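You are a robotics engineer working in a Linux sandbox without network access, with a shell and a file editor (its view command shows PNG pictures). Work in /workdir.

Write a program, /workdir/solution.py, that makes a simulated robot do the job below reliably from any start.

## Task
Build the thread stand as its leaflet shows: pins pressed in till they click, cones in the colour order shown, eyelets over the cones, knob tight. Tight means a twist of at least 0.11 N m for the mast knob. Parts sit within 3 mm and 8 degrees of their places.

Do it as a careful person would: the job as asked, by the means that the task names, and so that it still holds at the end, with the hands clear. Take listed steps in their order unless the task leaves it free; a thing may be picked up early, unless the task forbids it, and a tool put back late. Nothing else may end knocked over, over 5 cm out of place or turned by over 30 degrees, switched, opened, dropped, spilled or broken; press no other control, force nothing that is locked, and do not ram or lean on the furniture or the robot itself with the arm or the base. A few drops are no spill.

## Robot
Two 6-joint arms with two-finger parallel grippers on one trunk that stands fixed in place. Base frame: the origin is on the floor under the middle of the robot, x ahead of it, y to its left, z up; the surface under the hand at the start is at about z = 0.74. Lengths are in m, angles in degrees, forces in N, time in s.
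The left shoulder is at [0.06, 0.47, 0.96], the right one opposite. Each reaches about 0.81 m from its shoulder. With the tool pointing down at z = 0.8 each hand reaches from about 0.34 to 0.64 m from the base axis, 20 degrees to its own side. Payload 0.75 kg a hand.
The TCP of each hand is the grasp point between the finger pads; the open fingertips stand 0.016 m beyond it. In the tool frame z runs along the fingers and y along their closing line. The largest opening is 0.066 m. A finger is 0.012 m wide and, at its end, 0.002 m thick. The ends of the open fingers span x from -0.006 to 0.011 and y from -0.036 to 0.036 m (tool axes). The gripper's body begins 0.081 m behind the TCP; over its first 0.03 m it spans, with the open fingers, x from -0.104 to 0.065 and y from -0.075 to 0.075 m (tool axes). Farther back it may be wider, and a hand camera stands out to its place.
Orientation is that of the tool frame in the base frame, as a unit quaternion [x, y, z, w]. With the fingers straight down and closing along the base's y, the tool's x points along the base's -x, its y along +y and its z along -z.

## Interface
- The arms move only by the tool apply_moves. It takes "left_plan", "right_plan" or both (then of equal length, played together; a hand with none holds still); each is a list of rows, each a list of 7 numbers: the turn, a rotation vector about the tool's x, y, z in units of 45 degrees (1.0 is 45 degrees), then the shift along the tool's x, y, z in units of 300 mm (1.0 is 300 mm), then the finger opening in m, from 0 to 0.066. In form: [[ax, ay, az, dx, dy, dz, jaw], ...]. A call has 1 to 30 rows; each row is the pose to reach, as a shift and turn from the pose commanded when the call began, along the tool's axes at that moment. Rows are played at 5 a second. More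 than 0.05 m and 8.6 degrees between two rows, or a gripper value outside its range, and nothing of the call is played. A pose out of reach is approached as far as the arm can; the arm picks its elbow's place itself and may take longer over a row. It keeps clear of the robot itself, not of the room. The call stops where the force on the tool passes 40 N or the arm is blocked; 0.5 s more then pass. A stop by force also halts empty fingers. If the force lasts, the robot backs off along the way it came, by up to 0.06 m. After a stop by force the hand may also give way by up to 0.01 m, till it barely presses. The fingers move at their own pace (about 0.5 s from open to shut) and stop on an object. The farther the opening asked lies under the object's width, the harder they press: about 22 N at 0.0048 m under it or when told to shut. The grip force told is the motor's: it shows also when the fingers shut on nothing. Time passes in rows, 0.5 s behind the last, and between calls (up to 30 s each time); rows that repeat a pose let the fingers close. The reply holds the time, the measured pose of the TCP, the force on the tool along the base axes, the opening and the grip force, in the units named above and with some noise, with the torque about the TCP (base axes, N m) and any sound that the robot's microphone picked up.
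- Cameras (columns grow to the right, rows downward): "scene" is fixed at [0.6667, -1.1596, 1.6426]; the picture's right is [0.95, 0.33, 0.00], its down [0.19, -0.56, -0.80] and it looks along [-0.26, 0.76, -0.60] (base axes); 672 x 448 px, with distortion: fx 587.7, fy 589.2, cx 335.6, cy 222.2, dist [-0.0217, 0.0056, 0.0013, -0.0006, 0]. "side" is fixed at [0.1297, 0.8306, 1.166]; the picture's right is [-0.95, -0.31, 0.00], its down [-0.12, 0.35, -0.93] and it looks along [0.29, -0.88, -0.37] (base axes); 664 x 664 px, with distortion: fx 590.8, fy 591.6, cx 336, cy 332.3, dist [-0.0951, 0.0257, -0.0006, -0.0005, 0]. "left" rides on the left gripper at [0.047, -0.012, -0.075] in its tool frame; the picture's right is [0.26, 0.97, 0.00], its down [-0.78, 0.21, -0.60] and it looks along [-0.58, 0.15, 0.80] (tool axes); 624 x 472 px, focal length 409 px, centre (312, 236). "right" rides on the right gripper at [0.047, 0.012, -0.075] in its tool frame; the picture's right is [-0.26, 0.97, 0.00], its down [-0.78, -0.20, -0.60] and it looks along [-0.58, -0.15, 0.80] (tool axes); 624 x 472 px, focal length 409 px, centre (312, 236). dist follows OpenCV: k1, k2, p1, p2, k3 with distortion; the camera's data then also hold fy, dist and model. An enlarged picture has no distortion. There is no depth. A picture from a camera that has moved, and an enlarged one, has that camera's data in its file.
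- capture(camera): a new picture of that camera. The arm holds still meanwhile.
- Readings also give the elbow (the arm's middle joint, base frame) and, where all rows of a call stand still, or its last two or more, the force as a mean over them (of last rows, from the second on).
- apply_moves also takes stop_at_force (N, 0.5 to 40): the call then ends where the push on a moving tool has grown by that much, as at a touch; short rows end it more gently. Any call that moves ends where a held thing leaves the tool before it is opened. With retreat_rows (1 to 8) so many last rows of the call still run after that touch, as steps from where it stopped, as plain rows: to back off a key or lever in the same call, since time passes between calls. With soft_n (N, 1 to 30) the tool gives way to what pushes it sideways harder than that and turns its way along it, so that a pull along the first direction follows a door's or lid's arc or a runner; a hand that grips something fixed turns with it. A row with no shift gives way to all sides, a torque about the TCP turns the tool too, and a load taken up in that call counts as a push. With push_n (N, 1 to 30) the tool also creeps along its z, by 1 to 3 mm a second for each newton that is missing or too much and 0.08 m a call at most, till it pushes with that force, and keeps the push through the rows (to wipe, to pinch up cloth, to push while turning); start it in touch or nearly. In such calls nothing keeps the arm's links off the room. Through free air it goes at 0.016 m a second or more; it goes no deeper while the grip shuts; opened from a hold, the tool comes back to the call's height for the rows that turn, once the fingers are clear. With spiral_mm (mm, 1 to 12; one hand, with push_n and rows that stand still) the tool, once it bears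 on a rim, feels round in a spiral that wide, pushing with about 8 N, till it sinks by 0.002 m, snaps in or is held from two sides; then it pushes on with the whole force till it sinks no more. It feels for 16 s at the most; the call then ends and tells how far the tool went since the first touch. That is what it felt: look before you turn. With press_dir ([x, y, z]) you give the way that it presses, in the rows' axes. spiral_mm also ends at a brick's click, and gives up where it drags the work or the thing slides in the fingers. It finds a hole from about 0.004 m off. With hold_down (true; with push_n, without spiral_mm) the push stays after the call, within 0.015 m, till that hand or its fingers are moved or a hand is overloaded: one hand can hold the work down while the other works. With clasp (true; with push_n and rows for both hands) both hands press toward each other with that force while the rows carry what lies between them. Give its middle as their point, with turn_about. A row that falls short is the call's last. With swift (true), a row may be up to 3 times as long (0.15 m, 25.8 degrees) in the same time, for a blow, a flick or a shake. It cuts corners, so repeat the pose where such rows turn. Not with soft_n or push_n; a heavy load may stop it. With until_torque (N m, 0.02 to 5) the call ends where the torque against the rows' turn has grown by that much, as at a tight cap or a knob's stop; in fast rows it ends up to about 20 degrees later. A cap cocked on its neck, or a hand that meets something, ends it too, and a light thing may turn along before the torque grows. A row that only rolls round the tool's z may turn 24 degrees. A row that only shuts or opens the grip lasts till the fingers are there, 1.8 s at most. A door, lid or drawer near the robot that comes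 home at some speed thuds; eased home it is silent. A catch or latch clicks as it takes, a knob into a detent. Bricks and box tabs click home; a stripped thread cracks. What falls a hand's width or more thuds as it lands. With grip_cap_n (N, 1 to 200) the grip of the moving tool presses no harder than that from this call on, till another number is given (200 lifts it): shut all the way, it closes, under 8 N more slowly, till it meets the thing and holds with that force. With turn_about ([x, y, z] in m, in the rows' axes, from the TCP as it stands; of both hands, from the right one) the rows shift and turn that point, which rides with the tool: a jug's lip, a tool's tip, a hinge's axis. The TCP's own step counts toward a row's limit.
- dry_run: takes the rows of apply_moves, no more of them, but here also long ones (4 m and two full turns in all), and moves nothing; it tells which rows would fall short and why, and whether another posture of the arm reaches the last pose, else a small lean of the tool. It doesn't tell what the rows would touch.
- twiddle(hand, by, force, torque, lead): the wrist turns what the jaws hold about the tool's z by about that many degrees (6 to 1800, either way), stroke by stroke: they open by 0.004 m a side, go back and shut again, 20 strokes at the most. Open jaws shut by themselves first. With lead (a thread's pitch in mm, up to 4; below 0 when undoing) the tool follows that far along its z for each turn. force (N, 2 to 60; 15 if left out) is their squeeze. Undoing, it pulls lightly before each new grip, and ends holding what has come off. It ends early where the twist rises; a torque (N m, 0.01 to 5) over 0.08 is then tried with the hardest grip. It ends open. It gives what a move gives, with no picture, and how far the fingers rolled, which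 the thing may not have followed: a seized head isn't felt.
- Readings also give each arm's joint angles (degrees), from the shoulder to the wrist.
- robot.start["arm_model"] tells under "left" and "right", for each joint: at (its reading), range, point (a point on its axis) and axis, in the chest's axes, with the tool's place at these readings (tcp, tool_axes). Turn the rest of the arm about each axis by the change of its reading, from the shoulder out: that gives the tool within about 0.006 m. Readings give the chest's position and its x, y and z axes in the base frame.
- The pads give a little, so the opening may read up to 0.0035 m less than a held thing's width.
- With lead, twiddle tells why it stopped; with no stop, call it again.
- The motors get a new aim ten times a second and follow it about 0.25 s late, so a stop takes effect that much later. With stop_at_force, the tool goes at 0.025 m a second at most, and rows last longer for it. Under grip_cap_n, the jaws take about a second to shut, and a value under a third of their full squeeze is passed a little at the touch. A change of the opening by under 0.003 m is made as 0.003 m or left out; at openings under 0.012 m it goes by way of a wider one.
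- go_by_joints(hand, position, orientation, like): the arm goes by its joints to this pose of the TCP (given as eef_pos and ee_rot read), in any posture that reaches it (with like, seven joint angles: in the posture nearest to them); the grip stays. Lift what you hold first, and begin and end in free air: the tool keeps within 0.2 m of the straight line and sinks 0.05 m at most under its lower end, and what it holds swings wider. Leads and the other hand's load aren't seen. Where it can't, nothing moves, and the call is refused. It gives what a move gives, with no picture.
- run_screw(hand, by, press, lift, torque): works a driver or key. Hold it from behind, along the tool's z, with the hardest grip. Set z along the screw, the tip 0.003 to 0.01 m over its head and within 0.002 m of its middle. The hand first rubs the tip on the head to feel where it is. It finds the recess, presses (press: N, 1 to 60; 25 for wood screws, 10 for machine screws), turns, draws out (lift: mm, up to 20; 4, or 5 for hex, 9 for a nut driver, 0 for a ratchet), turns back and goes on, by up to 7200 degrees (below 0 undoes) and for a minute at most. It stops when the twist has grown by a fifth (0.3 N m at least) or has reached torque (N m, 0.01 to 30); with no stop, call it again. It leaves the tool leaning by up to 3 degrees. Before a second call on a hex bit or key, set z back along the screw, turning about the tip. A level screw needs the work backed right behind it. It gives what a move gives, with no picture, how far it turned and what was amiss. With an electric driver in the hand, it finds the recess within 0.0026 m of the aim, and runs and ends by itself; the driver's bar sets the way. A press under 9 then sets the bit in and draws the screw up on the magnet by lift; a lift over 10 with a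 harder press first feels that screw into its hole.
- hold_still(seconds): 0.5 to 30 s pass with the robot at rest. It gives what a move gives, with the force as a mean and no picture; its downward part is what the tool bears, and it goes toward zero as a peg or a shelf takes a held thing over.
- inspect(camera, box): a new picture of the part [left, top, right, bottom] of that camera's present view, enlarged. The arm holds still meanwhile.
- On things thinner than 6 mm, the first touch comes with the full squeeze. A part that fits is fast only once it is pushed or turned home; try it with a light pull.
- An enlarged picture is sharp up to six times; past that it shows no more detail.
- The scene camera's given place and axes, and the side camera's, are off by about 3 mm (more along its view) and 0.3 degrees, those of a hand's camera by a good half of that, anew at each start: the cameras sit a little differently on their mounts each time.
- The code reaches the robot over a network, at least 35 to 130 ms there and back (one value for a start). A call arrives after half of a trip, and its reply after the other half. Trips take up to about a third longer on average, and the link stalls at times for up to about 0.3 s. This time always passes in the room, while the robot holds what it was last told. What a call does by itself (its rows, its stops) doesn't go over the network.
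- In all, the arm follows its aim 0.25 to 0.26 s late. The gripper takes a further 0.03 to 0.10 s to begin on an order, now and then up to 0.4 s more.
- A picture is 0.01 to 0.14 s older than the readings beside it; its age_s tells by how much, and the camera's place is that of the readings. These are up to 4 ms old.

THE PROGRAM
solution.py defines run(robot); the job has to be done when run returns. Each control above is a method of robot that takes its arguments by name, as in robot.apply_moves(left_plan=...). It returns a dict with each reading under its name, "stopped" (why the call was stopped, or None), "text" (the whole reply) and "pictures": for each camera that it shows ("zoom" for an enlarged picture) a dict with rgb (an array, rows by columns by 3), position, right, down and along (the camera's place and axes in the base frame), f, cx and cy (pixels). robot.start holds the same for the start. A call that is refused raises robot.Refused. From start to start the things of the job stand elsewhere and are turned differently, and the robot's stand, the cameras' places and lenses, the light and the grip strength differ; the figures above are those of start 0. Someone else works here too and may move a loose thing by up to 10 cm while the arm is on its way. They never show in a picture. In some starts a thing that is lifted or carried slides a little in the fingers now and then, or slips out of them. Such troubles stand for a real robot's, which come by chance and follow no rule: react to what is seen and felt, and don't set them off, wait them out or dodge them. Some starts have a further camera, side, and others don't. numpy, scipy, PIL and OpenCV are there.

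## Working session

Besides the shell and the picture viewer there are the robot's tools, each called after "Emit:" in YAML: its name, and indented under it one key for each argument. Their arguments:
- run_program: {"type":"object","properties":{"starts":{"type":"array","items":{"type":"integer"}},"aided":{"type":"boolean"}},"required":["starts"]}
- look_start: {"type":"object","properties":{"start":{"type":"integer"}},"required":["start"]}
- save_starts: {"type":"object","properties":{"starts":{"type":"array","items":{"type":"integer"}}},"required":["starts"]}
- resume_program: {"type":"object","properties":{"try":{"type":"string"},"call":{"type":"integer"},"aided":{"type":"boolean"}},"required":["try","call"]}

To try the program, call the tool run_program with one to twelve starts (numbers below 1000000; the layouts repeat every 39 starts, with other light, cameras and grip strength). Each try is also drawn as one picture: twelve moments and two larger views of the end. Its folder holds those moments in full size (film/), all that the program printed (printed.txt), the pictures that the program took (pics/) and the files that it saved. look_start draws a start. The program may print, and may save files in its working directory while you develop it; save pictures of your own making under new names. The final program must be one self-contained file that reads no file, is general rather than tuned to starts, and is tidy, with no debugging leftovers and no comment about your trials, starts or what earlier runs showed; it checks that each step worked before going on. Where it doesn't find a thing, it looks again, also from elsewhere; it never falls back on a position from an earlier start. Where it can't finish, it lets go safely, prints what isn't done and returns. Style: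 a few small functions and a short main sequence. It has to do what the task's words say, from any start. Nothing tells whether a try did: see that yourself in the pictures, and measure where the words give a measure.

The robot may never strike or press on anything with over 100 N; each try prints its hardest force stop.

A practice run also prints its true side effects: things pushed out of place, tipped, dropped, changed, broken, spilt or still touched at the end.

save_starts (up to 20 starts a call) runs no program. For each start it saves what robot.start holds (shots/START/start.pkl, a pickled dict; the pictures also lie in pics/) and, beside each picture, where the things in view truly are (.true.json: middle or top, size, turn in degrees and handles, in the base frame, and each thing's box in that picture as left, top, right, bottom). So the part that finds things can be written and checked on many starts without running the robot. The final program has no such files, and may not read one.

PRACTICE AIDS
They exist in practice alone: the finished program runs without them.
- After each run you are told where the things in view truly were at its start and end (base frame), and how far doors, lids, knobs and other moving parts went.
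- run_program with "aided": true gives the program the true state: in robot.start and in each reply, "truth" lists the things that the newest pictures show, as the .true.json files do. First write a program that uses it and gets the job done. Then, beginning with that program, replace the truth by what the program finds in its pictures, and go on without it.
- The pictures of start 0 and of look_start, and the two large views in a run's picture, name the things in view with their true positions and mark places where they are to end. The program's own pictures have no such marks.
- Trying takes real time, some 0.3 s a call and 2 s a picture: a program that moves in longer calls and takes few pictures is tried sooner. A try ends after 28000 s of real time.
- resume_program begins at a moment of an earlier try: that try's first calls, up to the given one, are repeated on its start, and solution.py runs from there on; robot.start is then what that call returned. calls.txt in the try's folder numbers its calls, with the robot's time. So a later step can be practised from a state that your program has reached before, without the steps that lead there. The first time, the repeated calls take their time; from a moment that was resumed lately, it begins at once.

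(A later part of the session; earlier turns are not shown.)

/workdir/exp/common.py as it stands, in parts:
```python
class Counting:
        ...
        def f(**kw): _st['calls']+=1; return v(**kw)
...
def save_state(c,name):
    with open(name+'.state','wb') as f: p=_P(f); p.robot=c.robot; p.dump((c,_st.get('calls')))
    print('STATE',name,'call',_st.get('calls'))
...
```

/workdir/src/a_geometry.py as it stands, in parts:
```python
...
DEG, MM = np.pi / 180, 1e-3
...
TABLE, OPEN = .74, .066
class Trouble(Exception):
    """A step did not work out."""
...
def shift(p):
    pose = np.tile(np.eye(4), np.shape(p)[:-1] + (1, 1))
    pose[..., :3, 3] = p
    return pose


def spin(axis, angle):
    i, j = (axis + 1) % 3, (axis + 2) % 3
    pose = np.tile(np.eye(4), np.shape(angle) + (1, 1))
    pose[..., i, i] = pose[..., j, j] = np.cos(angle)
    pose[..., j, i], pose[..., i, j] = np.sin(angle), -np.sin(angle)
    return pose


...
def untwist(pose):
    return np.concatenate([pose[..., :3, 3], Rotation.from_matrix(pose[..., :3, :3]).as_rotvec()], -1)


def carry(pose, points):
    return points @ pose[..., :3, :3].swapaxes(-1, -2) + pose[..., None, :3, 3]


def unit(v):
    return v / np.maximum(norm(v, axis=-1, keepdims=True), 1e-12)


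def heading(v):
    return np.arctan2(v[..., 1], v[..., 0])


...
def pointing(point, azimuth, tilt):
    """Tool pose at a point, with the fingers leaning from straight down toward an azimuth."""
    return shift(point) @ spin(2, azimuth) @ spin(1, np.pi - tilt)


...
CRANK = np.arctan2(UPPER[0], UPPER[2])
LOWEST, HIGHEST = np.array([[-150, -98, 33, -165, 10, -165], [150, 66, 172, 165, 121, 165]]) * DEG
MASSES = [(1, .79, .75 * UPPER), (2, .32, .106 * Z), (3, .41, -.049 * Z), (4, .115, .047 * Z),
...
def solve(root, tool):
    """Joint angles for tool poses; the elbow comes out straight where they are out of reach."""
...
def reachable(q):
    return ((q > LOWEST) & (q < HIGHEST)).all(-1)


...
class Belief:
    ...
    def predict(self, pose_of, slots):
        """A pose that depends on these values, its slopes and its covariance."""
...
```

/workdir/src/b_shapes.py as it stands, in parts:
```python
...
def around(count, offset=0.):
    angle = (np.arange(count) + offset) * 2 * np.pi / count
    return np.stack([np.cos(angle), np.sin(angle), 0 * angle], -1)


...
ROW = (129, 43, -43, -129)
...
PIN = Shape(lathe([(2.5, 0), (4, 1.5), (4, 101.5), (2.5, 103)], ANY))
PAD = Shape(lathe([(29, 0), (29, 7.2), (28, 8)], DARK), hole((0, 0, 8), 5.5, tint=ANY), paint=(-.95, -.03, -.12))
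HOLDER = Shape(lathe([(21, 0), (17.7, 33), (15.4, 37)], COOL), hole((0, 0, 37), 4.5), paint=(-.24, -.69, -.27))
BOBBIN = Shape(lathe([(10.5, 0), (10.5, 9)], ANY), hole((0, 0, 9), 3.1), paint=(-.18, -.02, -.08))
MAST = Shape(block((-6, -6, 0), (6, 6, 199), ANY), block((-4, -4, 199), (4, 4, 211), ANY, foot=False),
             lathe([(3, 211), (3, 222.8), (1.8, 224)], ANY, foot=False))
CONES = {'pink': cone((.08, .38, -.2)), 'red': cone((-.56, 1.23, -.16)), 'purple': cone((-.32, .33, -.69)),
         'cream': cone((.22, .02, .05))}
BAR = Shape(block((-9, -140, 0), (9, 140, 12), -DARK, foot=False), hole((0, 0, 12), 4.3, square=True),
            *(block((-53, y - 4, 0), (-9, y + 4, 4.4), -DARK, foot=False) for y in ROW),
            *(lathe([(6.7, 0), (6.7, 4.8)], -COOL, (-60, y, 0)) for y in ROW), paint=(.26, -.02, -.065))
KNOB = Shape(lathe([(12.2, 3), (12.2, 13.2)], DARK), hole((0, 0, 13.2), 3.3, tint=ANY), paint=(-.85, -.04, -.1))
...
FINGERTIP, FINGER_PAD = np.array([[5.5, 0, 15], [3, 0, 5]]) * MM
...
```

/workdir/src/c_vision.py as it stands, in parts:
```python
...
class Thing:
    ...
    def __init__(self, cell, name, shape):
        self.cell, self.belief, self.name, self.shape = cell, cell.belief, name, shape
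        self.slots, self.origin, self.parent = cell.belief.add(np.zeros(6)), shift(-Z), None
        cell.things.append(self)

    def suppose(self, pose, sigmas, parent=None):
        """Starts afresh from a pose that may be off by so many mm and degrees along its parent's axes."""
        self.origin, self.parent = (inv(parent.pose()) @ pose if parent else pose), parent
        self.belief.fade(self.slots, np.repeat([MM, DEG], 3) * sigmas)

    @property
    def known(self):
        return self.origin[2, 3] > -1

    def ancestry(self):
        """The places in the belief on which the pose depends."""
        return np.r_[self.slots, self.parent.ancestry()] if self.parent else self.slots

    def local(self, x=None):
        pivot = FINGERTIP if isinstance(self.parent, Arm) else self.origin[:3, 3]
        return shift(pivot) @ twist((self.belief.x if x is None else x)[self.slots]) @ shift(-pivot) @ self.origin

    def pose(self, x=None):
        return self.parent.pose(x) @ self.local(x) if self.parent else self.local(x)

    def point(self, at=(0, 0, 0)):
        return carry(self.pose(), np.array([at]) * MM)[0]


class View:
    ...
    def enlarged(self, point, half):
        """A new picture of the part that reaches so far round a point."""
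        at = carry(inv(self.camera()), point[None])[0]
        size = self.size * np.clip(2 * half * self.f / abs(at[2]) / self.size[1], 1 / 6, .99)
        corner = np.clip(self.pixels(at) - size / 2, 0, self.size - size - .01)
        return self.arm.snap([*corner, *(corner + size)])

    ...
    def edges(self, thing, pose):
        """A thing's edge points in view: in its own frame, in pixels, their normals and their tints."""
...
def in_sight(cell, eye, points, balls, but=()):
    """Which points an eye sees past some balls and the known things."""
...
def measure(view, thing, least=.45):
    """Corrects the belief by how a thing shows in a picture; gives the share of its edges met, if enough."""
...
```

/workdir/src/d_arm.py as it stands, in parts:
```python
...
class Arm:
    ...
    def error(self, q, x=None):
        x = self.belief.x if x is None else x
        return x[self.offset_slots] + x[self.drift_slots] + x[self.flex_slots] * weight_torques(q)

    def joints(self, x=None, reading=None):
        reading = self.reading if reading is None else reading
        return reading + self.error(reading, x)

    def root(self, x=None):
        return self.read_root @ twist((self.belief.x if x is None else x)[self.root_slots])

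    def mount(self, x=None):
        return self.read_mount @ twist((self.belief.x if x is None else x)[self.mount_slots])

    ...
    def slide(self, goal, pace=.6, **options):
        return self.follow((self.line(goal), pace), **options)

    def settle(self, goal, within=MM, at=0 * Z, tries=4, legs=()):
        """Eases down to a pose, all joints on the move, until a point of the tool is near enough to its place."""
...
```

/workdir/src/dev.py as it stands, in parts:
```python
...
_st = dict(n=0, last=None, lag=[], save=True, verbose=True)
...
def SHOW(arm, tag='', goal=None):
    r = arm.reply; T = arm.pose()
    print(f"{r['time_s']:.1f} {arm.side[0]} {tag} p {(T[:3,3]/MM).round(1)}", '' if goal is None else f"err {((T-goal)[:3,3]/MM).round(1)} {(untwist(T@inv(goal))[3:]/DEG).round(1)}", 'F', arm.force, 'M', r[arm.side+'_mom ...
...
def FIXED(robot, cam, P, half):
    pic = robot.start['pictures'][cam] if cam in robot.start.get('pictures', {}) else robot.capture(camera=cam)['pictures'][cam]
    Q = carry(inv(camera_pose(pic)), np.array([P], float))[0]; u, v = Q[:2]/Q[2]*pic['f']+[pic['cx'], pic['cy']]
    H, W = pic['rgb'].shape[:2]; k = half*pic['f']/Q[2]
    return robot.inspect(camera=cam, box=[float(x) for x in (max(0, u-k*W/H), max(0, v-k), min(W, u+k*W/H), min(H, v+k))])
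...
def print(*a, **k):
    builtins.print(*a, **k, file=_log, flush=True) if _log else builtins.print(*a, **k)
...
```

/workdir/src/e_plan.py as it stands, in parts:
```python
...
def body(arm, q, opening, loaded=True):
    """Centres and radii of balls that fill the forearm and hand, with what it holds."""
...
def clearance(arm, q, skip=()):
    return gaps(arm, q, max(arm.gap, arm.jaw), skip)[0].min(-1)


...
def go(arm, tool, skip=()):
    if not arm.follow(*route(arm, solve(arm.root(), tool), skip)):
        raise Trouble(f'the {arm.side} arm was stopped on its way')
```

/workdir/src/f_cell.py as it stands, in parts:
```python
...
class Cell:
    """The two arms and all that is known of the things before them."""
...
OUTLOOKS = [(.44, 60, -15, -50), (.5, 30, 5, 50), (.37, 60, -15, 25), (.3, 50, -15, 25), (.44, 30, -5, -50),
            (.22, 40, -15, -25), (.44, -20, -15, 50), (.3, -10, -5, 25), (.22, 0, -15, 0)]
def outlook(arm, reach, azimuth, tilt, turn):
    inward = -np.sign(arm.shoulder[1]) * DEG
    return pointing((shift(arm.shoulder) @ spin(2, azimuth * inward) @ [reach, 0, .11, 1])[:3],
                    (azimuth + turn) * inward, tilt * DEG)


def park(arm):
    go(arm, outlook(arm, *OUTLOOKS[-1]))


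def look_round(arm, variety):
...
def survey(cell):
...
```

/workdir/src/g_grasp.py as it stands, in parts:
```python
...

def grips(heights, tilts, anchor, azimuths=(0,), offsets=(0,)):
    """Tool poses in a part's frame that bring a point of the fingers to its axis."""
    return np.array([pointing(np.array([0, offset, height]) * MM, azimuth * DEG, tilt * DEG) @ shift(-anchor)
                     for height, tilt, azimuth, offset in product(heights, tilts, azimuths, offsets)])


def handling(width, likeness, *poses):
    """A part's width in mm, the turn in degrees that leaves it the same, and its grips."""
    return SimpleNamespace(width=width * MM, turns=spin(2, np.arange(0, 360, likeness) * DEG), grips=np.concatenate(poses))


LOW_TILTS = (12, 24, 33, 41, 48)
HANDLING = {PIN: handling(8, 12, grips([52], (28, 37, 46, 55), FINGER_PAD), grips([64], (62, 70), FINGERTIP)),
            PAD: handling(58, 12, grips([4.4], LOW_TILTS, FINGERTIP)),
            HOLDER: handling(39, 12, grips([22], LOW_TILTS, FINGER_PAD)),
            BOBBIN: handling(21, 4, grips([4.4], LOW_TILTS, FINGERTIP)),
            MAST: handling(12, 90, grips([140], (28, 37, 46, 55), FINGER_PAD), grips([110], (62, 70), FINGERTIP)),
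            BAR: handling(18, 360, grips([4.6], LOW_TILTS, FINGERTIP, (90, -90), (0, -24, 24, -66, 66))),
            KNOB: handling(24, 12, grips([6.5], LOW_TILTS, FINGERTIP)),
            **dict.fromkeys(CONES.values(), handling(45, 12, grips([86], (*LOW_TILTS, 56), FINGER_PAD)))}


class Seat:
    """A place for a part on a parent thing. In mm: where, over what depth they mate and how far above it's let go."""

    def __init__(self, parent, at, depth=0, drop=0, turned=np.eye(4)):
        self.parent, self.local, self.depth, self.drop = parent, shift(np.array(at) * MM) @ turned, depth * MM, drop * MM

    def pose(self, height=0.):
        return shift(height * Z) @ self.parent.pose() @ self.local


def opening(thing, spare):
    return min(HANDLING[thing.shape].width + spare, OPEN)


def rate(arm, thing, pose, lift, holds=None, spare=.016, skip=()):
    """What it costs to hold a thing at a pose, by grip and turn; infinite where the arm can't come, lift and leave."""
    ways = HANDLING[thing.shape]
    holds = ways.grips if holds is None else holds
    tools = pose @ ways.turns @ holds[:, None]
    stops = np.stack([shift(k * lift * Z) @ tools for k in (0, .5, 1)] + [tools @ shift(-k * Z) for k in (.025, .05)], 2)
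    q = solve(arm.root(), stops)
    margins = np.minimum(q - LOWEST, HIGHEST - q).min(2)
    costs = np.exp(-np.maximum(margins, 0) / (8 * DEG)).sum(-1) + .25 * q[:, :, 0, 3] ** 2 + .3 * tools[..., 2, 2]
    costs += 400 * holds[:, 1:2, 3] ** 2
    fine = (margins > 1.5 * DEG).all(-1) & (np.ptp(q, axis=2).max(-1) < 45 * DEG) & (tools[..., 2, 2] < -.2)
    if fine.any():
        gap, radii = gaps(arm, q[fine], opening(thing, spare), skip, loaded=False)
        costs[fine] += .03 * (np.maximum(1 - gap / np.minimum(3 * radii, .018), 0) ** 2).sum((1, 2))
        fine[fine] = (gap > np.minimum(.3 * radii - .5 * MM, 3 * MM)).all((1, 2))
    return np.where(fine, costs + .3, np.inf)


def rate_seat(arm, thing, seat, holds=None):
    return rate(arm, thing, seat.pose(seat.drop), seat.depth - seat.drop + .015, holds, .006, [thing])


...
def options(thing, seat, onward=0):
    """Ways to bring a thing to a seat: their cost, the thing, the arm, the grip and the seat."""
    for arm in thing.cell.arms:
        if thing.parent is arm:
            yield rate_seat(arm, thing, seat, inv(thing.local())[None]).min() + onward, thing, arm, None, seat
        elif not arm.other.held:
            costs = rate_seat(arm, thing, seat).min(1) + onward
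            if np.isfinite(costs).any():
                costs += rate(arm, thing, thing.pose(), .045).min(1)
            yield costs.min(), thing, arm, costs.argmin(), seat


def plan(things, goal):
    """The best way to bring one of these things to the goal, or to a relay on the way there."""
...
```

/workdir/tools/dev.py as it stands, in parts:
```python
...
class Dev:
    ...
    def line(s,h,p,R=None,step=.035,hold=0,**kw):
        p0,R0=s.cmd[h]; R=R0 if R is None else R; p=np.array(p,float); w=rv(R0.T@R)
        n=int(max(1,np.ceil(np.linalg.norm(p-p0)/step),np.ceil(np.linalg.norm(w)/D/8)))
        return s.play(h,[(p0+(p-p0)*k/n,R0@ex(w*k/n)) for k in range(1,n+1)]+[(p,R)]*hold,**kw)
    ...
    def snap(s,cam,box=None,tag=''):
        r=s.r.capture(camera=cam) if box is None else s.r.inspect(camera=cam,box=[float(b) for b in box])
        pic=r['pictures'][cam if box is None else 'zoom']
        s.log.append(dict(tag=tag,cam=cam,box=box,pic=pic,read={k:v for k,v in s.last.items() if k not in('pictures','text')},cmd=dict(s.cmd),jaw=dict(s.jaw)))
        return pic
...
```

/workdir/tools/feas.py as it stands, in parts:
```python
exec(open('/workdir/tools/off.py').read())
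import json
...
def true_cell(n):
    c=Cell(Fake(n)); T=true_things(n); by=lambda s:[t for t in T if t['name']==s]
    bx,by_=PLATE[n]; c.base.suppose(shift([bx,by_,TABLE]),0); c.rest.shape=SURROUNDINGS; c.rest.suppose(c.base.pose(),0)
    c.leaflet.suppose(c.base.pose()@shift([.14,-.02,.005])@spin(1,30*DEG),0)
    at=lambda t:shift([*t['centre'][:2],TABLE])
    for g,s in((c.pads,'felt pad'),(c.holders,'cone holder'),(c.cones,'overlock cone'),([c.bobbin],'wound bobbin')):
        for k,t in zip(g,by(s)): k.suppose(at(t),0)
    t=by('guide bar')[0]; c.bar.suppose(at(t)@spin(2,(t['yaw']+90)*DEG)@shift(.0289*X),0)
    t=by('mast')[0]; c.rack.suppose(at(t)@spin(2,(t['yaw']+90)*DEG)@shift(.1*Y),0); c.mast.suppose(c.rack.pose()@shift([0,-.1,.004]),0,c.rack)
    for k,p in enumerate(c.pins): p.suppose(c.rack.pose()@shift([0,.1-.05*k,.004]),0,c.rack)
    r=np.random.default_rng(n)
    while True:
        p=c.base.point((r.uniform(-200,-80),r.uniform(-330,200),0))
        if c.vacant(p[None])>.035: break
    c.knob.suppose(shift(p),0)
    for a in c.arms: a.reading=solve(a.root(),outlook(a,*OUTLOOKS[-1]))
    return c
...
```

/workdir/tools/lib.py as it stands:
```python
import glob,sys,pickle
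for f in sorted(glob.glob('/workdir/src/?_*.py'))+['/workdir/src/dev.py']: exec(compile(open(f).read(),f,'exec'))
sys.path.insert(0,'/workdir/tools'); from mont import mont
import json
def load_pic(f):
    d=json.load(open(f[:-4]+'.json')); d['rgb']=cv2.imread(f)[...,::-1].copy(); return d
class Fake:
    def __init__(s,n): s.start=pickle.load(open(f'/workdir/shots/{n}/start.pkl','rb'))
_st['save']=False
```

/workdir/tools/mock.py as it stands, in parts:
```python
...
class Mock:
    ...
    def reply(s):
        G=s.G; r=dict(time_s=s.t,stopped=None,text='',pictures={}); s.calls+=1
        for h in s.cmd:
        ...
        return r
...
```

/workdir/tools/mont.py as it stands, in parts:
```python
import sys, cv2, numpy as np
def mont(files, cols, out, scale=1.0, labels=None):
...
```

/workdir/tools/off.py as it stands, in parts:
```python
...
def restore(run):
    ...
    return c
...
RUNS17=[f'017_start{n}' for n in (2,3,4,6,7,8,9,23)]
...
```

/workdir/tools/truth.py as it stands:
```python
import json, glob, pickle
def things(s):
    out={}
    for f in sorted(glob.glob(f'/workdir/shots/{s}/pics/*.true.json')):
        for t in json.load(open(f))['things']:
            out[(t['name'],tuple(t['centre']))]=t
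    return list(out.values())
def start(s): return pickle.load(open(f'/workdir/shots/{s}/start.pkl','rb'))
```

```bash
cd /workdir && cat > /tmp/t.py <<'E'
__name__='x'
exec(open('/workdir/tools/feas.py').read())
for n in range(39):
  c=true_cell(n)
  for p in c.pins: p.suppose(shift(-Z),0)
  for t in c.pads+c.holders+[c.bobbin]+c.cones:
    skip=[k for k in c.pads+c.holders+[c.knob] if k is not t and (k in c.pads or t not in c.pads)]+([c.mast] if t in c.cones else [])
    costs=[rate(a,t,t.pose(),.045,skip=skip).min() for a in c.arms]
    if min(costs)>2.5:
      why={k.name:[round(float(rate(a,t,t.pose(),.045,skip=skip+[k]).min()),1) for a in c.arms] for k in c.things if k not in skip and k.known and (norm(k.point()-t.point())<.4)}
      print(n,t.name,((t.point()-c.base.point())/MM).round()[:2],'reach',[round(norm((t.point()-a.shoulder)[:2]),3) for a in c.arms],np.round(costs,1),{k:v for k,v in why.items() if min(v)<min(costs)-.3})
E
python /tmp/t.py
```

```text
8 felt pad [ 187. -234.] reach [np.float64(0.949), np.float64(0.657)] [inf inf] {'leaflet': [inf, 0.7]}
10 felt pad [ 192. -264.] reach [np.float64(0.975), np.float64(0.653)] [inf inf] {'rack': [inf, 1.0], 'leaflet': [inf, 0.6]}
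11 felt pad [ 276. -368.] reach [np.float64(1.071), np.float64(0.721)] [inf inf] {}
12 bobbin [124. -74.] reach [np.float64(0.754), np.float64(0.703)] [inf inf] {'base': [inf, 1.4]}
15 felt pad [ 277. -303.] reach [np.float64(0.989), np.float64(0.689)] [inf inf] {'leaflet': [inf, 1.1], 'mast': [inf, 1.1]}
16 felt pad [ 224. -259.] reach [np.float64(0.998), np.float64(0.624)] [inf inf] {'leaflet': [inf, 0.4], 'mast': [inf, 0.9]}
20 cone holder [ 275. -253.] reach [np.float64(1.022), np.float64(0.735)] [inf inf] {}
22 cone holder [ 289. -378.] reach [np.float64(1.125), np.float64(0.725)] [inf inf] {}
23 cone holder [ 224. -275.] reach [np.float64(0.931), np.float64(0.713)] [inf inf] {}
23 cone holder [ 264. -356.] reach [np.float64(1.017), np.float64(0.724)] [inf inf] {}
23 bobbin [136. -45.] reach [np.float64(0.712), np.float64(0.763)] [inf inf] {}
36 cone holder [ 184. -239.] reach [np.float64(0.88), np.float64(0.625)] [inf inf] {'leaflet': [inf, 0.4]}
37 cone holder [ 261. -335.] reach [np.float64(0.999), np.float64(0.727)] [inf inf] {}
38 cone holder [ 177. -364.] reach [np.float64(0.998), np.float64(0.686)] [inf inf] {'mast': [inf, 1.0]}
```

```bash
cd /workdir && python - <<'E'
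import pickle
s=pickle.load(open('shots/4/start.pkl','rb'))
for j in s['arm_model']['right']['joints'] if 'joints' in s['arm_model']['right'] else s['arm_model']['right'].items(): print(j)
E
cat > /tmp/ov.py <<'E'
import pickle, numpy as np, cv2, json
P=json.load(open('/workdir/tools/plates.json')); ims=[]
for n in (8,10,11,12,15,16,20,22,23,36,37,38):
    best=None
    for cam,p in pickle.load(open(f'/workdir/shots/{n}/start.pkl','rb'))['pictures'].items():
        if cam!='scene': continue
        R=np.array([p[k] for k in('right','down','along')]); o=np.array(p['position']); x,y=P[str(n)]
        Q=(np.array([[x+.15,y-.22,.78]])-o)@R.T; uv=Q[:,:2]/Q[:,2:]*p['f']+[p['cx'],p['cy']]; k=Q[0,2]*560/p['f']*1.05
        im=cv2.resize(p['rgb'][...,::-1],None,fx=k,fy=k); c=(uv.mean(0)*k).astype(int)
        im=cv2.copyMakeBorder(im,200,200,200,200,0)[c[1]+60:c[1]+340,c[0]+40:c[0]+360].copy(); cv2.putText(im,f'{n}',(5,20),0,.6,(0,255,255),2); ims.append(im)
cv2.imwrite('/workdir/view/a.png',np.vstack([np.hstack(ims[k:k+4]) for k in (0,4,8)]))
E
python /tmp/ov.py
```

```text
('at', [50.32, 7.91, 0.0, 81.57, 0.13, 91.79, 49.99])
('range', [[-175.0, 175.0], [-104.0, 70.0], [0.0, 0.0], [2.0, 178.0], [-175.0, 175.0], [-105.0, 126.0], [-175.0, 175.0]])
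('point', [[0.06, -0.47, -0.048], [0.06, -0.47, 0.0], [0.06, -0.47, 0.0], [0.124, -0.3928, 0.289], [0.2517, -0.2389, 0.2908], [0.3155, -0.1619, 0.2917], [0.3139, -0.1636, 0.187]])
('axis', [[0.0, 0.0, 1.0], [-0.7697, 0.6385, 0.0], [0.0, 0.0, 0.0], [-0.7697, 0.6385, 0.0], [0.6384, 0.7696, 0.0091], [-0.7697, 0.6384, 0.0023], [-0.0159, -0.0157, -0.9998]])
('slides', [False, False, False, False, False, False, False])
('tcp', [0.3124, -0.1651, 0.092])
('tool_axes', [[-0.9999, -0.0049, 0.0152], [-0.0051, 0.9999, -0.0156], [-0.0151, -0.0157, -0.9998]])
```

View /workdir/view/a.png

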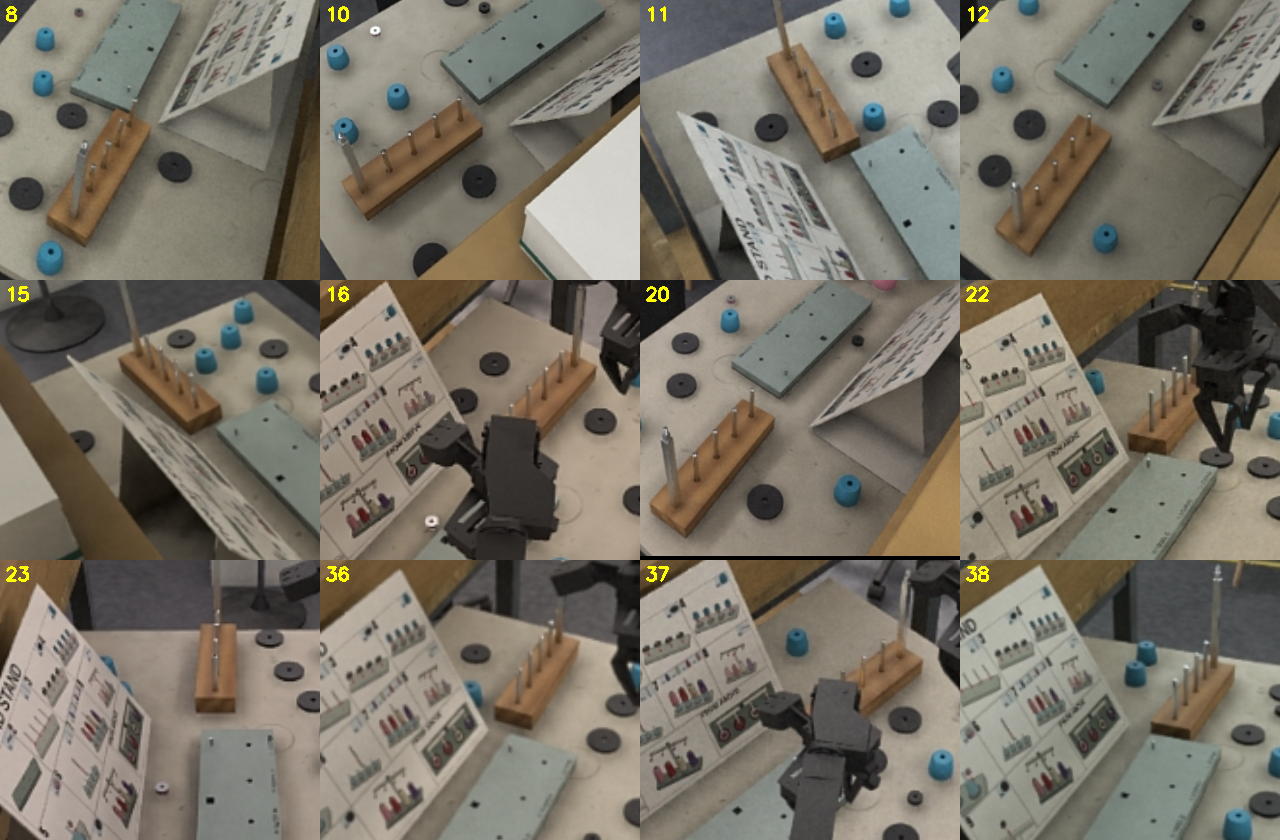

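```bash
cd /workdir && cat > /tmp/t.py <<'E'
exec(open('/workdir/tools/off.py').read())
_st['verbose']=False
for run in RUNS17:
    c=restore(run); B=inv(c.base.pose()); f=lambda t:(untwist(B@t.pose())/np.repeat([MM,DEG],3)).round()
    print(run,f(c.leaflet),f(c.knob)[:2],f(c.bobbin)[:2],[(a.error(solve(a.root(),pointing(np.array([.6,a.shoulder[1]*.5,.76]),0,.7)))/DEG).round(1) for a in c.arms])
E
python /tmp/t.py
```

```text
017_start2 [152.  -0.   5.   0.  30.   0.] [ -98. -154.] [112.  17.] [array([ 0.6, -0.4, -0.2, -1.8,  1.6,  0.6]), array([-0.8, -0.1, -0.1,  2.9,  0.9, -0.8])]
017_start3 [126. -19.   6.   0.  30.  -0.] [-136.   48.] [-197.  139.] [array([-0.5,  0.3,  0.1,  1.9, -0.1, -5.9]), array([ 0.5, -0.2,  0.1, -1.3, -0.2, -3.7])]
017_start4 [161.  -5.   4.  -0.  30.   2.] [-119.   26.] [-121.   74.] [array([ 0.4,  0.2,  0.1, -0.1,  1.3, -1.4]), array([ 0.6, -0.1,  0.7, -0.8, -1.2, -3.5])]
017_start6 [157. -14.   6.   0.  30.  -1.] [-92. -49.] [-84.  78.] [array([-0.3, -0.4, -0.1, -0.2, -1.1,  0.7]), array([-0. , -0.1,  0.3, -1.1, -0.5,  3.3])]
017_start7 [156.  42.   7.   0.  31.  -0.] [-78.   7.] [ 120. -133.] [array([-0.3,  0.4, -0.3,  1.4,  0.1,  2.3]), array([ 1.3,  0.3, -0.5, -3.6, -0.2, -3. ])]
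017_start8 [139.  48.   6.   1.  30.  -2.] [-192. -293.] [-124.   50.] [array([-2.5,  0.1, -0.5,  5.6, -1.4,  0.6]), array([-1.5, -0.2, -0.2,  2. ,  2.5,  4. ])]
017_start9 [149. -13.   5.   0.  30.  -1.] [-141. -195.] [-185.  204.] [array([ 1.5,  0.3,  0.1, -4.3,  1.5,  3. ]), array([ 0.5, -0.4, -0.1, -1. ,  0.2, -0.2])]
017_start23 [165.  -9.   5.  -0.  30.   0.] [-147.   77.] [136. -45.] [array([-1.3, -0.1,  0.2,  3.4, -1. , -2.4]), array([-0.9,  0.1, -0.3,  2. ,  0.9,  0.9])]
```

```bash
cd /workdir && cat > tools/sub.py <<'E'
def sub(f,a,b,n=1):
    f='/workdir/'+f; s=open(f).read(); assert a in s,(f,a); open(f,'w').write(s.replace(a,b) if n==0 else s.replace(a,b,n))
E
python - <<'E'
exec(open('/workdir/tools/sub.py').read())
sub('src/a_geometry.py','[150, 66, 172, 165, 121, 165]','[150, 69.5, 172, 165, 121, 165]')
sub('src/c_vision.py','''    @property
    def known(self):''','''    def loosen(self, sigmas):
        """Allows for a move by so many mm and degrees since the thing was last seen."""
        self.belief.cov[self.slots, self.slots] += (np.repeat([MM, DEG], 3) * sigmas) ** 2

    @property
    def known(self):''')
sub('src/c_vision.py','''shift(-Z), None
''','''shift(-Z), None
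        self.placed = False
''')
sub('src/g_grasp.py','''def grips(heights, tilts, anchor, azimuths=(0,), offsets=(0,)):
    """Tool poses in a part's frame that bring a point of the fingers to its axis."""
    return np.array([pointing(np.array([0, offset, height]) * MM, azimuth * DEG, tilt * DEG) @ shift(-anchor)
                     for height, tilt, azimuth, offset in product(heights, tilts, azimuths, offsets)])


def handling(width, likeness, *poses):
    """A part's width in mm, the turn in degrees that leaves it the same, and its grips."""
    return SimpleNamespace(width=width * MM, turns=spin(2, np.arange(0, 360, likeness) * DEG), grips=np.concatenate(poses))
''','''def grips(at, tilts, anchor=FINGERTIP, azimuth=0, cost=0):
    """Tool poses in a part's frame that bring a point of the fingers to a point given in mm, and their costs."""
    return [(pointing(np.array(at) * MM, azimuth * DEG, tilt * DEG) @ shift(-anchor), cost) for tilt in tilts]


def handling(width, likeness, *choices):
    """A part's width in mm, the turn in degrees that leaves it the same, and its grips."""
    poses, costs = map(np.array, zip(*sum(choices, [])))
    return SimpleNamespace(width=width * MM, turns=spin(2, np.arange(0, 360, likeness) * DEG), grips=poses, costs=costs)
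''')
s=open('/workdir/src/g_grasp.py').read(); a=s.index('HANDLING = {'); b=s.index('class Seat')
s=s[:a]+'''HANDLING = {
    PIN: handling(8, 12, grips((0, 0, 52), (28, 37, 46, 55), FINGER_PAD), grips((0, 0, 64), (62, 70), cost=.5)),
    PAD: handling(58, 8, grips((0, 0, 4.4), LOW_TILTS), grips((-6, 0, 4.4), (41, 50), cost=2)),
    HOLDER: handling(39, 8, grips((0, 0, 22), LOW_TILTS, FINGER_PAD), grips((0, 0, 24), (52, 58), cost=.5)),
    BOBBIN: handling(21, 4, grips((0, 0, 4.4), (*LOW_TILTS, 37))),
    MAST: handling(12, 90, grips((0, 0, 140), (28, 37, 46, 55), FINGER_PAD), grips((0, 0, 110), (62, 70), cost=.5)),
    BAR: handling(18, 360, *(grips((0, y, 4.6), LOW_TILTS, azimuth=azimuth, cost=(y / 45) ** 2)
                             for y in (0, -24, 24, -66, 66) for azimuth in (90, -90))),
    KNOB: handling(24, 8, grips((0, 0, 6.5), LOW_TILTS)),
    **dict.fromkeys(CONES.values(), handling(45, 12, grips((0, 0, 86), (*LOW_TILTS, 56), FINGER_PAD)))}


'''+s[b:]
s=s.replace("    costs += 400 * holds[:, 1:2, 3] ** 2\n","")
s=s.replace("costs += rate(arm, thing, thing.pose(), .045).min(1)","costs += rate(arm, thing, thing.pose(), LIFT).min(1) + HANDLING[thing.shape].costs")
s=s.replace("LOW_TILTS = (12, 24, 33, 41, 48)","LOW_TILTS, LIFT = (12, 24, 33, 41, 48), .045")
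open('/workdir/src/g_grasp.py','w').write(s)
E
cat > src/h_handle.py <<'E'


# ---------------------------------------------------------------- handling

IN_HAND, ON_TABLE = np.array([2, .3, 2, .7, 3, .7]), np.array([3, 3, .2, .1, .1, 2])


def look(arm, thing, point, half):
    """Measures all that lies round a point, in a whole and an enlarged picture; tells whether a thing showed."""
    near = [other for other in arm.cell.parts if other is not thing and other.parent is not arm.other
            and other.shape.distance(carry(inv(other.pose()), point[None])) < .09]
    view, shares = arm.snap(), []
    for enlarge in (False, True):
        view = view.enlarged(point, half) if enlarge else view
        for other in near:
            measure(view, other)
        shares.append(measure(view, thing, .4))
    return max(shares) > 0


def watch(arm, thing, point):
    """Brings a free arm to where its camera sees a point across the other camera's line of sight."""
    cell, other, count = arm.cell, arm.other, 600
    turn, tilt, distance, right, down = cell.random.uniform((-1, -.2, .15, -.4, -.4), (1, 1.1, .36, .4, .05), (count, 5)).T
    tools = pointing(0 * Z, heading(point - arm.shoulder) + turn, tilt)
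    cameras, rays = tools @ arm.mount(), unit(np.c_[right, down, np.ones(count)])
    tools = shift(point - carry(cameras, (rays * distance[:, None])[:, None])[:, 0]) @ tools
    q = solve(arm.root(), tools)
    fine = reachable(q)
    fine[fine] = clearance(arm, q[fine]) > .04
    eyes, hand = (tools @ arm.mount())[fine, :3, 3], body(other, other.joints(), other.gap, loaded=False)
    marks = point + np.concatenate([around(5) * .008 + Z * z for z in (.001, .012, .024)])
    own = unit(point - (other.pose() @ other.mount())[:3, 3])
    merits = [in_sight(cell, eye, marks, hand, [thing]).mean() * norm(np.cross(own, unit(point - eye))) ** 2
              * (1 - .5 * unit(point - eye)[2] ** 2) / (.2 + norm(point - eye)) for eye in eyes]
    for k in np.argsort(merits)[:-4:-1]:
        with suppress(Trouble):
            go(arm, tools[fine][k])
            WATCH(arm, merits[k], eyes[k] - point)  # dev
            return True
    return False


def pick(arm, thing, grip):
    ways = HANDLING[thing.shape]
    hold = ways.turns[rate(arm, thing, thing.pose(), LIFT, ways.grips[[grip]]).argmin()] @ ways.grips[grip]
    arm.jaw = opening(thing, .016)
    go(arm, thing.pose() @ hold @ shift(-.05 * Z))
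    thing.loosen(ON_TABLE * (1 if thing.pose()[2, 3] < TABLE + .003 else .2))
    if not look(arm, thing, (thing.pose() @ hold)[:3, 3], .03 + ways.width / 2):
        raise Trouble(f'the {thing.name} is not where it was')
    tool = thing.pose() @ hold
    arm.settle(tool, 1.5 * MM, legs=[(arm.line(shift(5 * MM * Z) @ tool), .5)])
    SEE(thing.cell, 'before grip', tool[:3, 3])  # dev
    arm.grip(0)
    SHOW(arm, 'gripped')  # dev
    if not -5 * MM < arm.gap - ways.width < 3 * MM:
        raise Trouble(f'the {thing.name} was missed')
    thing.suppose(arm.pose() @ inv(hold), IN_HAND / 2, arm)
    if not arm.slide(shift(LIFT * Z) @ arm.pose(), .35, free=False):
        raise Trouble(f'the {thing.name} could not be lifted')


def sight(arms, thing, seat, height):
    """Measures a thing against its seat; tells whether any camera showed it."""
    half = .018 + HANDLING[thing.shape].width / 2
    seen = any([look(arm, thing, seat.pose(height)[:3, 3], half) for arm in arms])
    WHERE(thing, seat)  # dev
    return seen


def enter(arms, thing, seat, tool):
    """Sets a held thing just over its seat's mouth and lowers it, till it goes in rather than rests on the rim."""
    arm = arms[0]
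    for _ in range(15):
        thing.loosen(IN_HAND)
        if not sight(arms, thing, seat, seat.depth + .006):
            raise Trouble(f'the {thing.name} is not seen in the hand')
        if not seat.depth:
            return
        arm.settle(tool(seat.depth + 2 * MM), .7 * MM, thing.local()[:3, 3])
        SEE(thing.cell, 'over mouth', seat.pose(seat.depth)[:3, 3])  # dev
        arm.slide(tool(seat.depth - 9 * MM), .08, free=False)
        SHOW(arm, 'entered?', tool(seat.depth - 9 * MM))  # dev
        if (thing.pose() - seat.pose(seat.depth - 9 * MM))[2, 3] < 2.5 * MM:
            return
        arm.slide(tool(seat.depth + .01), .3)
    raise Trouble(f'the {thing.name} does not go in')


def press(arm, tool):
    """Presses down harder and harder; tells whether something clicked."""
    for force in range(8, 44, 4):
        arm.slide(tool, .08, push=-force * Z, free=False)
        SHOW(arm, f'press {force}', tool)  # dev
        if arm.reply.get('heard') or arm.reply['stopped']:
            break
    clicked = bool(arm.reply.get('heard'))
    arm.slide(shift(2 * MM * Z) @ arm.pose(), .08, free=False)
    return clicked


def put(arm, thing, seat):
    def tool(height):
        return seat.pose(height) @ turn @ inv(thing.local())

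    turn = HANDLING[thing.shape].turns[rate_seat(arm, thing, seat, inv(thing.local())[None]).argmin()]
    go(arm, tool(seat.depth + .015))
    arms = [arm, arm.other] if seat.depth and watch(arm.other, thing, seat.pose(seat.depth)[:3, 3]) else [arm]
    enter(arms, thing, seat, tool)
    arm.slide(tool(seat.drop + 2 * MM * seat.clicks), .25, free=False)
    SHOW(arm, 'lowered', tool(seat.drop))  # dev
    clicked = seat.clicks and press(arm, tool(0))
    SEE(thing.cell, 'lowered', seat.pose()[:3, 3])  # dev
    arm.grip(opening(thing, .006))
    thing.suppose(seat.pose(), (1, 1, 1.5, .5, .5, 1) if seat.depth else ON_TABLE, seat.parent)
    arm.slide(arm.pose() @ shift(-.05 * Z), .5)
    thing.cell.base.loosen((.7, .7, 0, 0, 0, .2))
    if not sight(arms, thing, seat, min(thing.shape.edges[:, 0, 2].max(), .1) * .7):
        raise Trouble(f'the {thing.name} is not seen in its place')
    if seat.clicks and not clicked:
        raise Trouble(f'the {thing.name} did not click')


def install(things, goal):
    """Brings one of these like things to its seat, by way of a relay if need be."""
    cell, things = goal.parent.cell, [thing for thing in things if not thing.placed]
    for _ in range(4):
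        thing, arm, grip, seat = plan(things, goal)
        if thing.parent is not arm:
            pick(arm, thing, grip)
        put(arm, thing, seat)
        for hand in (arm.other, arm):
            park(hand)
        thing.placed, things = seat is goal, [thing]
        if thing.placed:
            return thing
    raise Trouble(f'the {things[0].name} is not in its place')
E
python - <<'E'
exec(open('/workdir/tools/sub.py').read())
sub('src/g_grasp.py','''drop=0, turned=np.eye(4)):
        self.parent, self.local, self.depth, self.drop = parent, shift(np.array(at) * MM) @ turned, depth * MM, drop * MM
''','''drop=0, turned=np.eye(4), clicks=False):
        self.parent, self.local = parent, shift(np.array(at) * MM) @ turned
        self.depth, self.drop, self.clicks = depth * MM, drop * MM, clicks
''')
sub('src/f_cell.py','''def park(arm):
    go(arm, outlook(arm, *OUTLOOKS[-1]))''','''def park(arm):
    tool = outlook(arm, *OUTLOOKS[-1])
    if norm(tool - arm.pose()) > .1:
        go(arm, tool)''')
E
cat >> src/dev.py <<'E'
def WATCH(arm, merit, d): print(f'   watch {arm.side} merit {merit:.2f} az {heading(d)/DEG:.0f} el {np.arcsin(unit(d)[2])/DEG:.0f} dist {norm(d):.2f}')
def WHERE(thing, seat):
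    slots = np.union1d(thing.ancestry(), seat.parent.ancestry()); T, _, S = thing.belief.predict(lambda x: inv(seat.parent.pose(x) @ seat.local) @ thing.pose(x), slots)
    R = T[:3, :3]; print('   where', thing.name, (T[:3, 3]/MM).round(1), 'lean', (T[:2, 2]/DEG).round(1), 'yaw', round(heading(T[:3, 0])/DEG, 1), 'sd', (np.sqrt(np.diag(R@S[:3, :3]@R.T))/MM).round(2), 'own', (thing.belief.x[thing.slots]/np.repeat([MM, DEG], 3)).round(1))
def SEE(cell, tag, P):
    if _st.get('see'):
        cam = 'side' if 'side' in _st.get('cams', ()) else 'scene'; r = FIXED(cell.robot, cam, P, .07); _st['n'] += 1
        im = r['pictures']['zoom']['rgb'][..., ::-1].copy(); cv2.putText(im, f"{_st['n']} {tag}", (4, 25), 0, .8, (0, 255, 255), 2); os.makedirs('see', exist_ok=True); cv2.imwrite(f"see/{_st['n']:03d}.jpg", im)
E
cat > exp/e10.py <<'E'
def steps(c):
    for k in (1,2,0,3): yield f'pin{k}', lambda: install(c.pins,Seat(c.base,(0,ROW[k],3.6),18.4,clicks=True))
def run(robot):
    robot=Counting(robot); c=Cell(robot); _st.update(save=False,verbose=False,adopt=False,cams=list(robot.start['pictures']))
    survey(c); save_state(c,'survey'); _st.update(save=True,verbose=True,see=True)
    for name,step in steps(c):
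        try: step()
        except Trouble as e: print('TROUBLE',e); return
        save_state(c,name)
        break
E
sed -i 's/c.leaflet.suppose(c.base.pose()@shift(\[.14,-.02,.005\])/c.leaflet.suppose(c.base.pose()@shift([.15,.02,.005])/' tools/feas.py
python build.py exp/common.py exp/e10.py; python /tmp/t.py >/dev/null; cat > /tmp/t2.py <<'E'
__name__='x'
exec(open('/workdir/tools/feas.py').read())
for n in range(39):
  c=true_cell(n)
  for p in c.pins: p.suppose(shift(-Z),0)
  for t in c.pads+c.holders+[c.bobbin]+c.cones:
    skip=[k for k in c.pads+c.holders+[c.knob] if k is not t and (k in c.pads or t not in c.pads)]+([c.mast] if t in c.cones else [])
    f=lambda a,skip:float((rate(a,t,t.pose(),.045,skip=skip).min(1)+HANDLING[t.shape].costs).min())
    costs=[f(a,skip) for a in c.arms]
    if min(costs)>1.8:
      why={k.name:[round(f(a,skip+[k]),1) for a in c.arms] for k in c.things if k not in skip and k.known and (norm(k.point()-t.point())<.4)}
      print(n,t.name,((t.point()-c.base.point())/MM).round()[:2],'reach',[float(round(norm((t.point()-a.shoulder)[:2]),3)) for a in c.arms],np.round(costs,1),{k:v for k,v in why.items() if min(v)<min(costs)-.3})
E
python /tmp/t2.py
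```

```text
1283 lines
1 red cone [267. 262.] reach [0.72, 1.038] [2.5 inf] {'leaflet': [1.2, inf]}
11 felt pad [ 276. -368.] reach [1.071, 0.721] [inf 3.5] {'mast': [inf, 1.6]}
19 red cone [247. 249.] reach [0.656, 0.982] [inf inf] {'leaflet': [0.7, inf]}
20 cone holder [ 275. -253.] reach [1.022, 0.735] [inf 2.3] {}
22 cone holder [ 289. -378.] reach [1.125, 0.725] [inf 1.9] {}
23 purple cone [263. 262.] reach [0.706, 1.073] [2.1 inf] {'leaflet': [1.0, inf]}
37 cone holder [ 261. -335.] reach [0.999, 0.727] [inf 1.9] {}
```

Emit:
run_program:
  starts: [4]
  aided: true

```text
start 4: the program ran to its end; ended at 132 s after 70 calls; force stops 0; side effects: none; picture: runs/019_start4/film.png
truly, at the start (base frame, m): felt pad middle [0.394, -0.128, 0.744], turned -2.0 degrees; cone holder middle [0.357, -0.364, 0.759], turned 176.0 degrees; overlock cone middle [0.57, 0.494, 0.795], turned 160.0 degrees; felt pad middle [0.486, -0.156, 0.744], turned -103.0 degrees; cone holder middle [0.499, -0.321, 0.759], turned -17.0 degrees; overlock cone middle [0.479, 0.507, 0.795], turned 115.0 degrees; felt pad middle [0.341, 0.017, 0.744], turned 157.0 degrees; cone holder middle [0.448, -0.397, 0.759], turned -106.0 degrees; overlock cone middle [0.584, 0.396, 0.795], turned -32.0 degrees; felt pad middle [0.343, -0.264, 0.744], turned -21.0 degrees; cone holder middle [0.318, -0.132, 0.759], turned 64.0 degrees; overlock cone middle [0.488, 0.326, 0.795], turned 96.0 degrees; mast middle [0.584, -0.34, 0.856], turned -90.0 degrees; guide bar middle [0.357, 0.411, 0.746], turned -81.0 degrees; wound bobbin middle [0.371, 0.159, 0.745], turned 111.0 degrees; spool pin middle [0.585, -0.14, 0.795], turned -90.0 degrees
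truly, at the end (base frame, m): felt pad middle [0.394, -0.128, 0.744], turned -2.0 degrees; cone holder middle [0.357, -0.364, 0.759], turned 176.0 degrees; overlock cone middle [0.57, 0.494, 0.795], turned 160.0 degrees; felt pad middle [0.486, -0.156, 0.744], turned -103.0 degrees; cone holder middle [0.499, -0.321, 0.759], turned -17.0 degrees; overlock cone middle [0.479, 0.507, 0.795], turned 115.0 degrees; felt pad middle [0.341, 0.017, 0.744], turned 157.0 degrees; cone holder middle [0.448, -0.397, 0.759], turned -106.0 degrees; overlock cone middle [0.584, 0.396, 0.795], turned -32.0 degrees; felt pad middle [0.343, -0.264, 0.744], turned -21.0 degrees; cone holder middle [0.318, -0.132, 0.759], turned 64.0 degrees; overlock cone middle [0.488, 0.326, 0.795], turned 96.0 degrees; mast middle [0.584, -0.34, 0.856], turned -90.0 degrees; guide bar middle [0.357, 0.411, 0.746], turned -81.0 degrees; wound bobbin middle [0.371, 0.159, 0.745], turned 111.0 degrees; spool pin middle [0.492, 0.128, 0.795], turned -6.0 degrees
```

```bash
cd /workdir && grep -v "not in view" runs/019_start4/log.txt | cut -c1-210; ls runs/019_start4/see; python tools/mont.py view/a.png 3 0.6 runs/019_start4/see/*
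```

```text
STATE survey call 37
PLAN pin at [ 583. -138.  744.] right cost 2.4 tilt 55 off 0 goal [ 0. 43.  4.]
   fit 338 r rack share 0.88 n 56 w 2.0 d [-0.3  0.6  0.1] [-0.1 -0.1  0.1] sd [0.31 0.08 0.15 0.05 0.07 0.08] 
   fit 339 r pin share 0.93 n 28 w 0.3 d [ 0.1  0.1 -0. ] [ 0.1 -0.  -0. ] sd [0.59 0.43 0.36 0.43 0.56 0.08] 
   fit 340 r pin share 0.82 n 63 w 0.9 d [ 0.4 -0.  -0.1] [-0.1  0.5 -0. ] sd [0.77 0.28 0.11 0.2  0.58 0.41] 
   fit 341 r rack share 0.93 n 27 w 0.9 d [0.  0.1 0. ] [-0.  0.  0.] sd [0.29 0.06 0.14 0.04 0.07 0.07] 
   fit 342 r pin share 0.95 n 21 w 0.4 d [0.  0.1 0. ] [-0.  -0.1  0. ] sd [0.55 0.37 0.34 0.4  0.51 0.07] 
   fit 343 r pin share 0.89 n 45 w 0.6 d [-0.3  0.2 -0. ] [0.1 0.  0. ] sd [0.66 0.23 0.17 0.18 0.54 0.41] 
86.4 r settle p [ 582.5 -135.9  803. ] err [1.3 1.7 1.8] [ 0.1 -0.4 -0.2] F [-5.  -5.   3.1] M [-0.04, 0.01, -0.02] gap 0.0235 0.0  
88.0 r settle p [ 581.9 -137.6  801.9] err [ 0.7 -0.   0.6] [ 0.  -0.2  0.2] F [-4.7 -4.4  3.4] M [-0.07, 0.07, -0.07] gap 0.0235 0.0  
89.2 r gripped p [ 581.9 -136.4  801.7]  F [-3.84 -4.47  2.98] M [-0.06, 0.0, -0.03] gap 0.0066 33.0  
   watch left merit 2.09 az 136 el 20 dist 0.25
   fit 345 r base share 0.91 n 66 w 2.0 d [-0.4  0.6  0.3] [ 0.1  0.1 -0. ] sd [0.18 0.27 0.15 0.04 0.06 0.06] 
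   fit 346 r pin share 0.69 n 29 w 2.4 d [-2.6 -0.7  0.2] [-0.8 -0.5  0.4] sd [1.29 0.49 2.27 0.83 2.04 0.77] 
   fit 347 r base share 0.97 n 41 w 0.6 d [-0.  -0.1 -0.1] [ 0.  0. -0.] sd [0.18 0.25 0.15 0.04 0.06 0.06] 
   fit 348 r pin share 0.97 n 23 w 1.3 d [ 1.3 -0.5  0. ] [-0.3 -0.8  0.1] sd [0.89 0.35 2.26 0.68 1.67 0.76] 
   fit 349 l base share 0.87 n 158 w 3.4 d [-2.7  1.4 -2. ] [ 0.   0.2 -0. ] sd [0.24 0.09 0.13 0.05 0.05 0.04] 
   fit 350 l pin share 0.77 n 78 w 2.5 d [ 0.8 -0.5 -1.6] [0.2 0.5 0.2] sd [0.2  0.22 0.13 0.09 0.11 0.76] 
   fit 351 l base share 0.90 n 39 w 2.2 d [-0.2 -0.1  0.2] [-0.1 -0.1 -0. ] sd [0.18 0.15 0.09 0.04 0.04 0.04] 
   fit 352 l pin share 0.88 n 21 w 0.8 d [ 0.1 -0.1  0.1] [-0. -0.  0.] sd [0.17 0.2  0.1  0.09 0.11 0.76] 
   where pin [-0.4 -0.3 32.6] lean [-1.2 -0.9] yaw 84.8 sd [0.16 0.18 0.17] own [ 1.4 -0.9 -0.  -0.1 -0.9 -0.9]
106.7 r settle p [488.6 129.1 824.8] err [1.3 0.5 2.8] [-0.2 -0.4  0.1] F [-8.3 -8.4  2.6] M [-0.06, 0.02, 0.11] gap 0.0066 33.0  
108.3 r settle p [487.6 129.9 826.4] err [0.3 1.3 4.3] [ 0.6 -0.5 -0.1] F [-1.8 -1.6  1.8] M [-0.04, 0.07, 0.07] gap 0.0066 32.8  
110.0 r settle p [486.8 127.6 819.6] err [-0.5 -1.  -2.5] [-0.1  0.3 -0.1] F [-6.9 -8.7  3.4] M [-0.02, 0.08, 0.03] gap 0.0066 33.6  
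111.6 r settle p [488.  128.6 825.8] err [ 0.7 -0.1  3.7] [ 0.4 -0.2  0.1] F [-1.6 -2.4  1.9] M [-0.07, 0.06, 0.03] gap 0.0066 32.8  
113.3 r entered? p [488.3 129.1 813.4] err [1.  0.4 2.4] [ 0.4 -0.3  0.1] F [-7.8 -7.5  4.6] M [-0.09, 0.05, -0.02] gap 0.0066 32.8  
114.3 r lowered p [489.2 130.  808.7] err [1.9 1.4 7. ] [ 0.4 -0.2 -0.1] F [-6.2 -8.9  5.2] M [-0.08, 0.0, 0.01] gap 0.0066 32.8  
115.6 r press 8 p [488.9 129.7 805.2] err [1.6 1.1 3.6] [ 0.6 -0.2 -0.2] F [2.8 2.9 9.7] M [-0.09, 0.0, 0.05] gap 0.0066 33.0  
116.6 r press 12 p [487.8 128.3 801.6] err [ 0.5 -0.4 -0.1] [ 0.2  0.  -0.1] F [6.5 6.4 8.1] M [0.03, -0.05, 0.04] gap 0.0066 33.3  {'heard': 'snap'}
   fit 355 r base share 0.85 n 106 w 0.9 d [-0.4 -0.  -0.1] [ 0.   0.1 -0. ] sd [0.18 0.16 0.12 0.04 0.05 0.09] 
   fit 356 r pin share 0.79 n 72 w 0.5 d [ 0.  -0.1  0.6] [-0.1 -0.1 -0. ] sd [0.34 0.73 0.12 0.43 0.21 1.  ] 
   fit 357 r base share 0.98 n 20 w 0.8 d [-0.  0.  0.] [0. 0. 0.] sd [0.22 0.2  0.13 0.04 0.05 0.08] 
   fit 358 r pin share 0.96 n 32 w 0.6 d [-0.2 -0.2 -0. ] [ 0.1 -0.  -0. ] sd [0.28 0.59 0.18 0.4  0.19 1.  ] 
   fit 359 l base share 0.85 n 155 w 0.9 d [0.  0.2 0.1] [-0.  0. -0.] sd [0.21 0.09 0.11 0.04 0.04 0.05] 
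   fit 360 l pin share 0.83 n 71 w 2.4 d [ 0.2  0.2 -0.4] [ 0.6 -0.3  0. ] sd [0.22 0.23 0.15 0.12 0.08 1.  ] 
   fit 361 l pin share 0.90 n 33 w 0.4 d [-0.1  0.1  0. ] [ 0.  -0.  -0.1] sd [0.21 0.22 0.18 0.09 0.07 1.  ] 
   where pin [-0.  -0.1  0.3] lean [-0.4 -0.6] yaw -0.1 sd [0.18 0.22 0.18] own [-0.  -0.1  0.3  0.6 -0.4 -0.1]
STATE pin1 call 70
344.jpg
353.jpg
354.jpg
```

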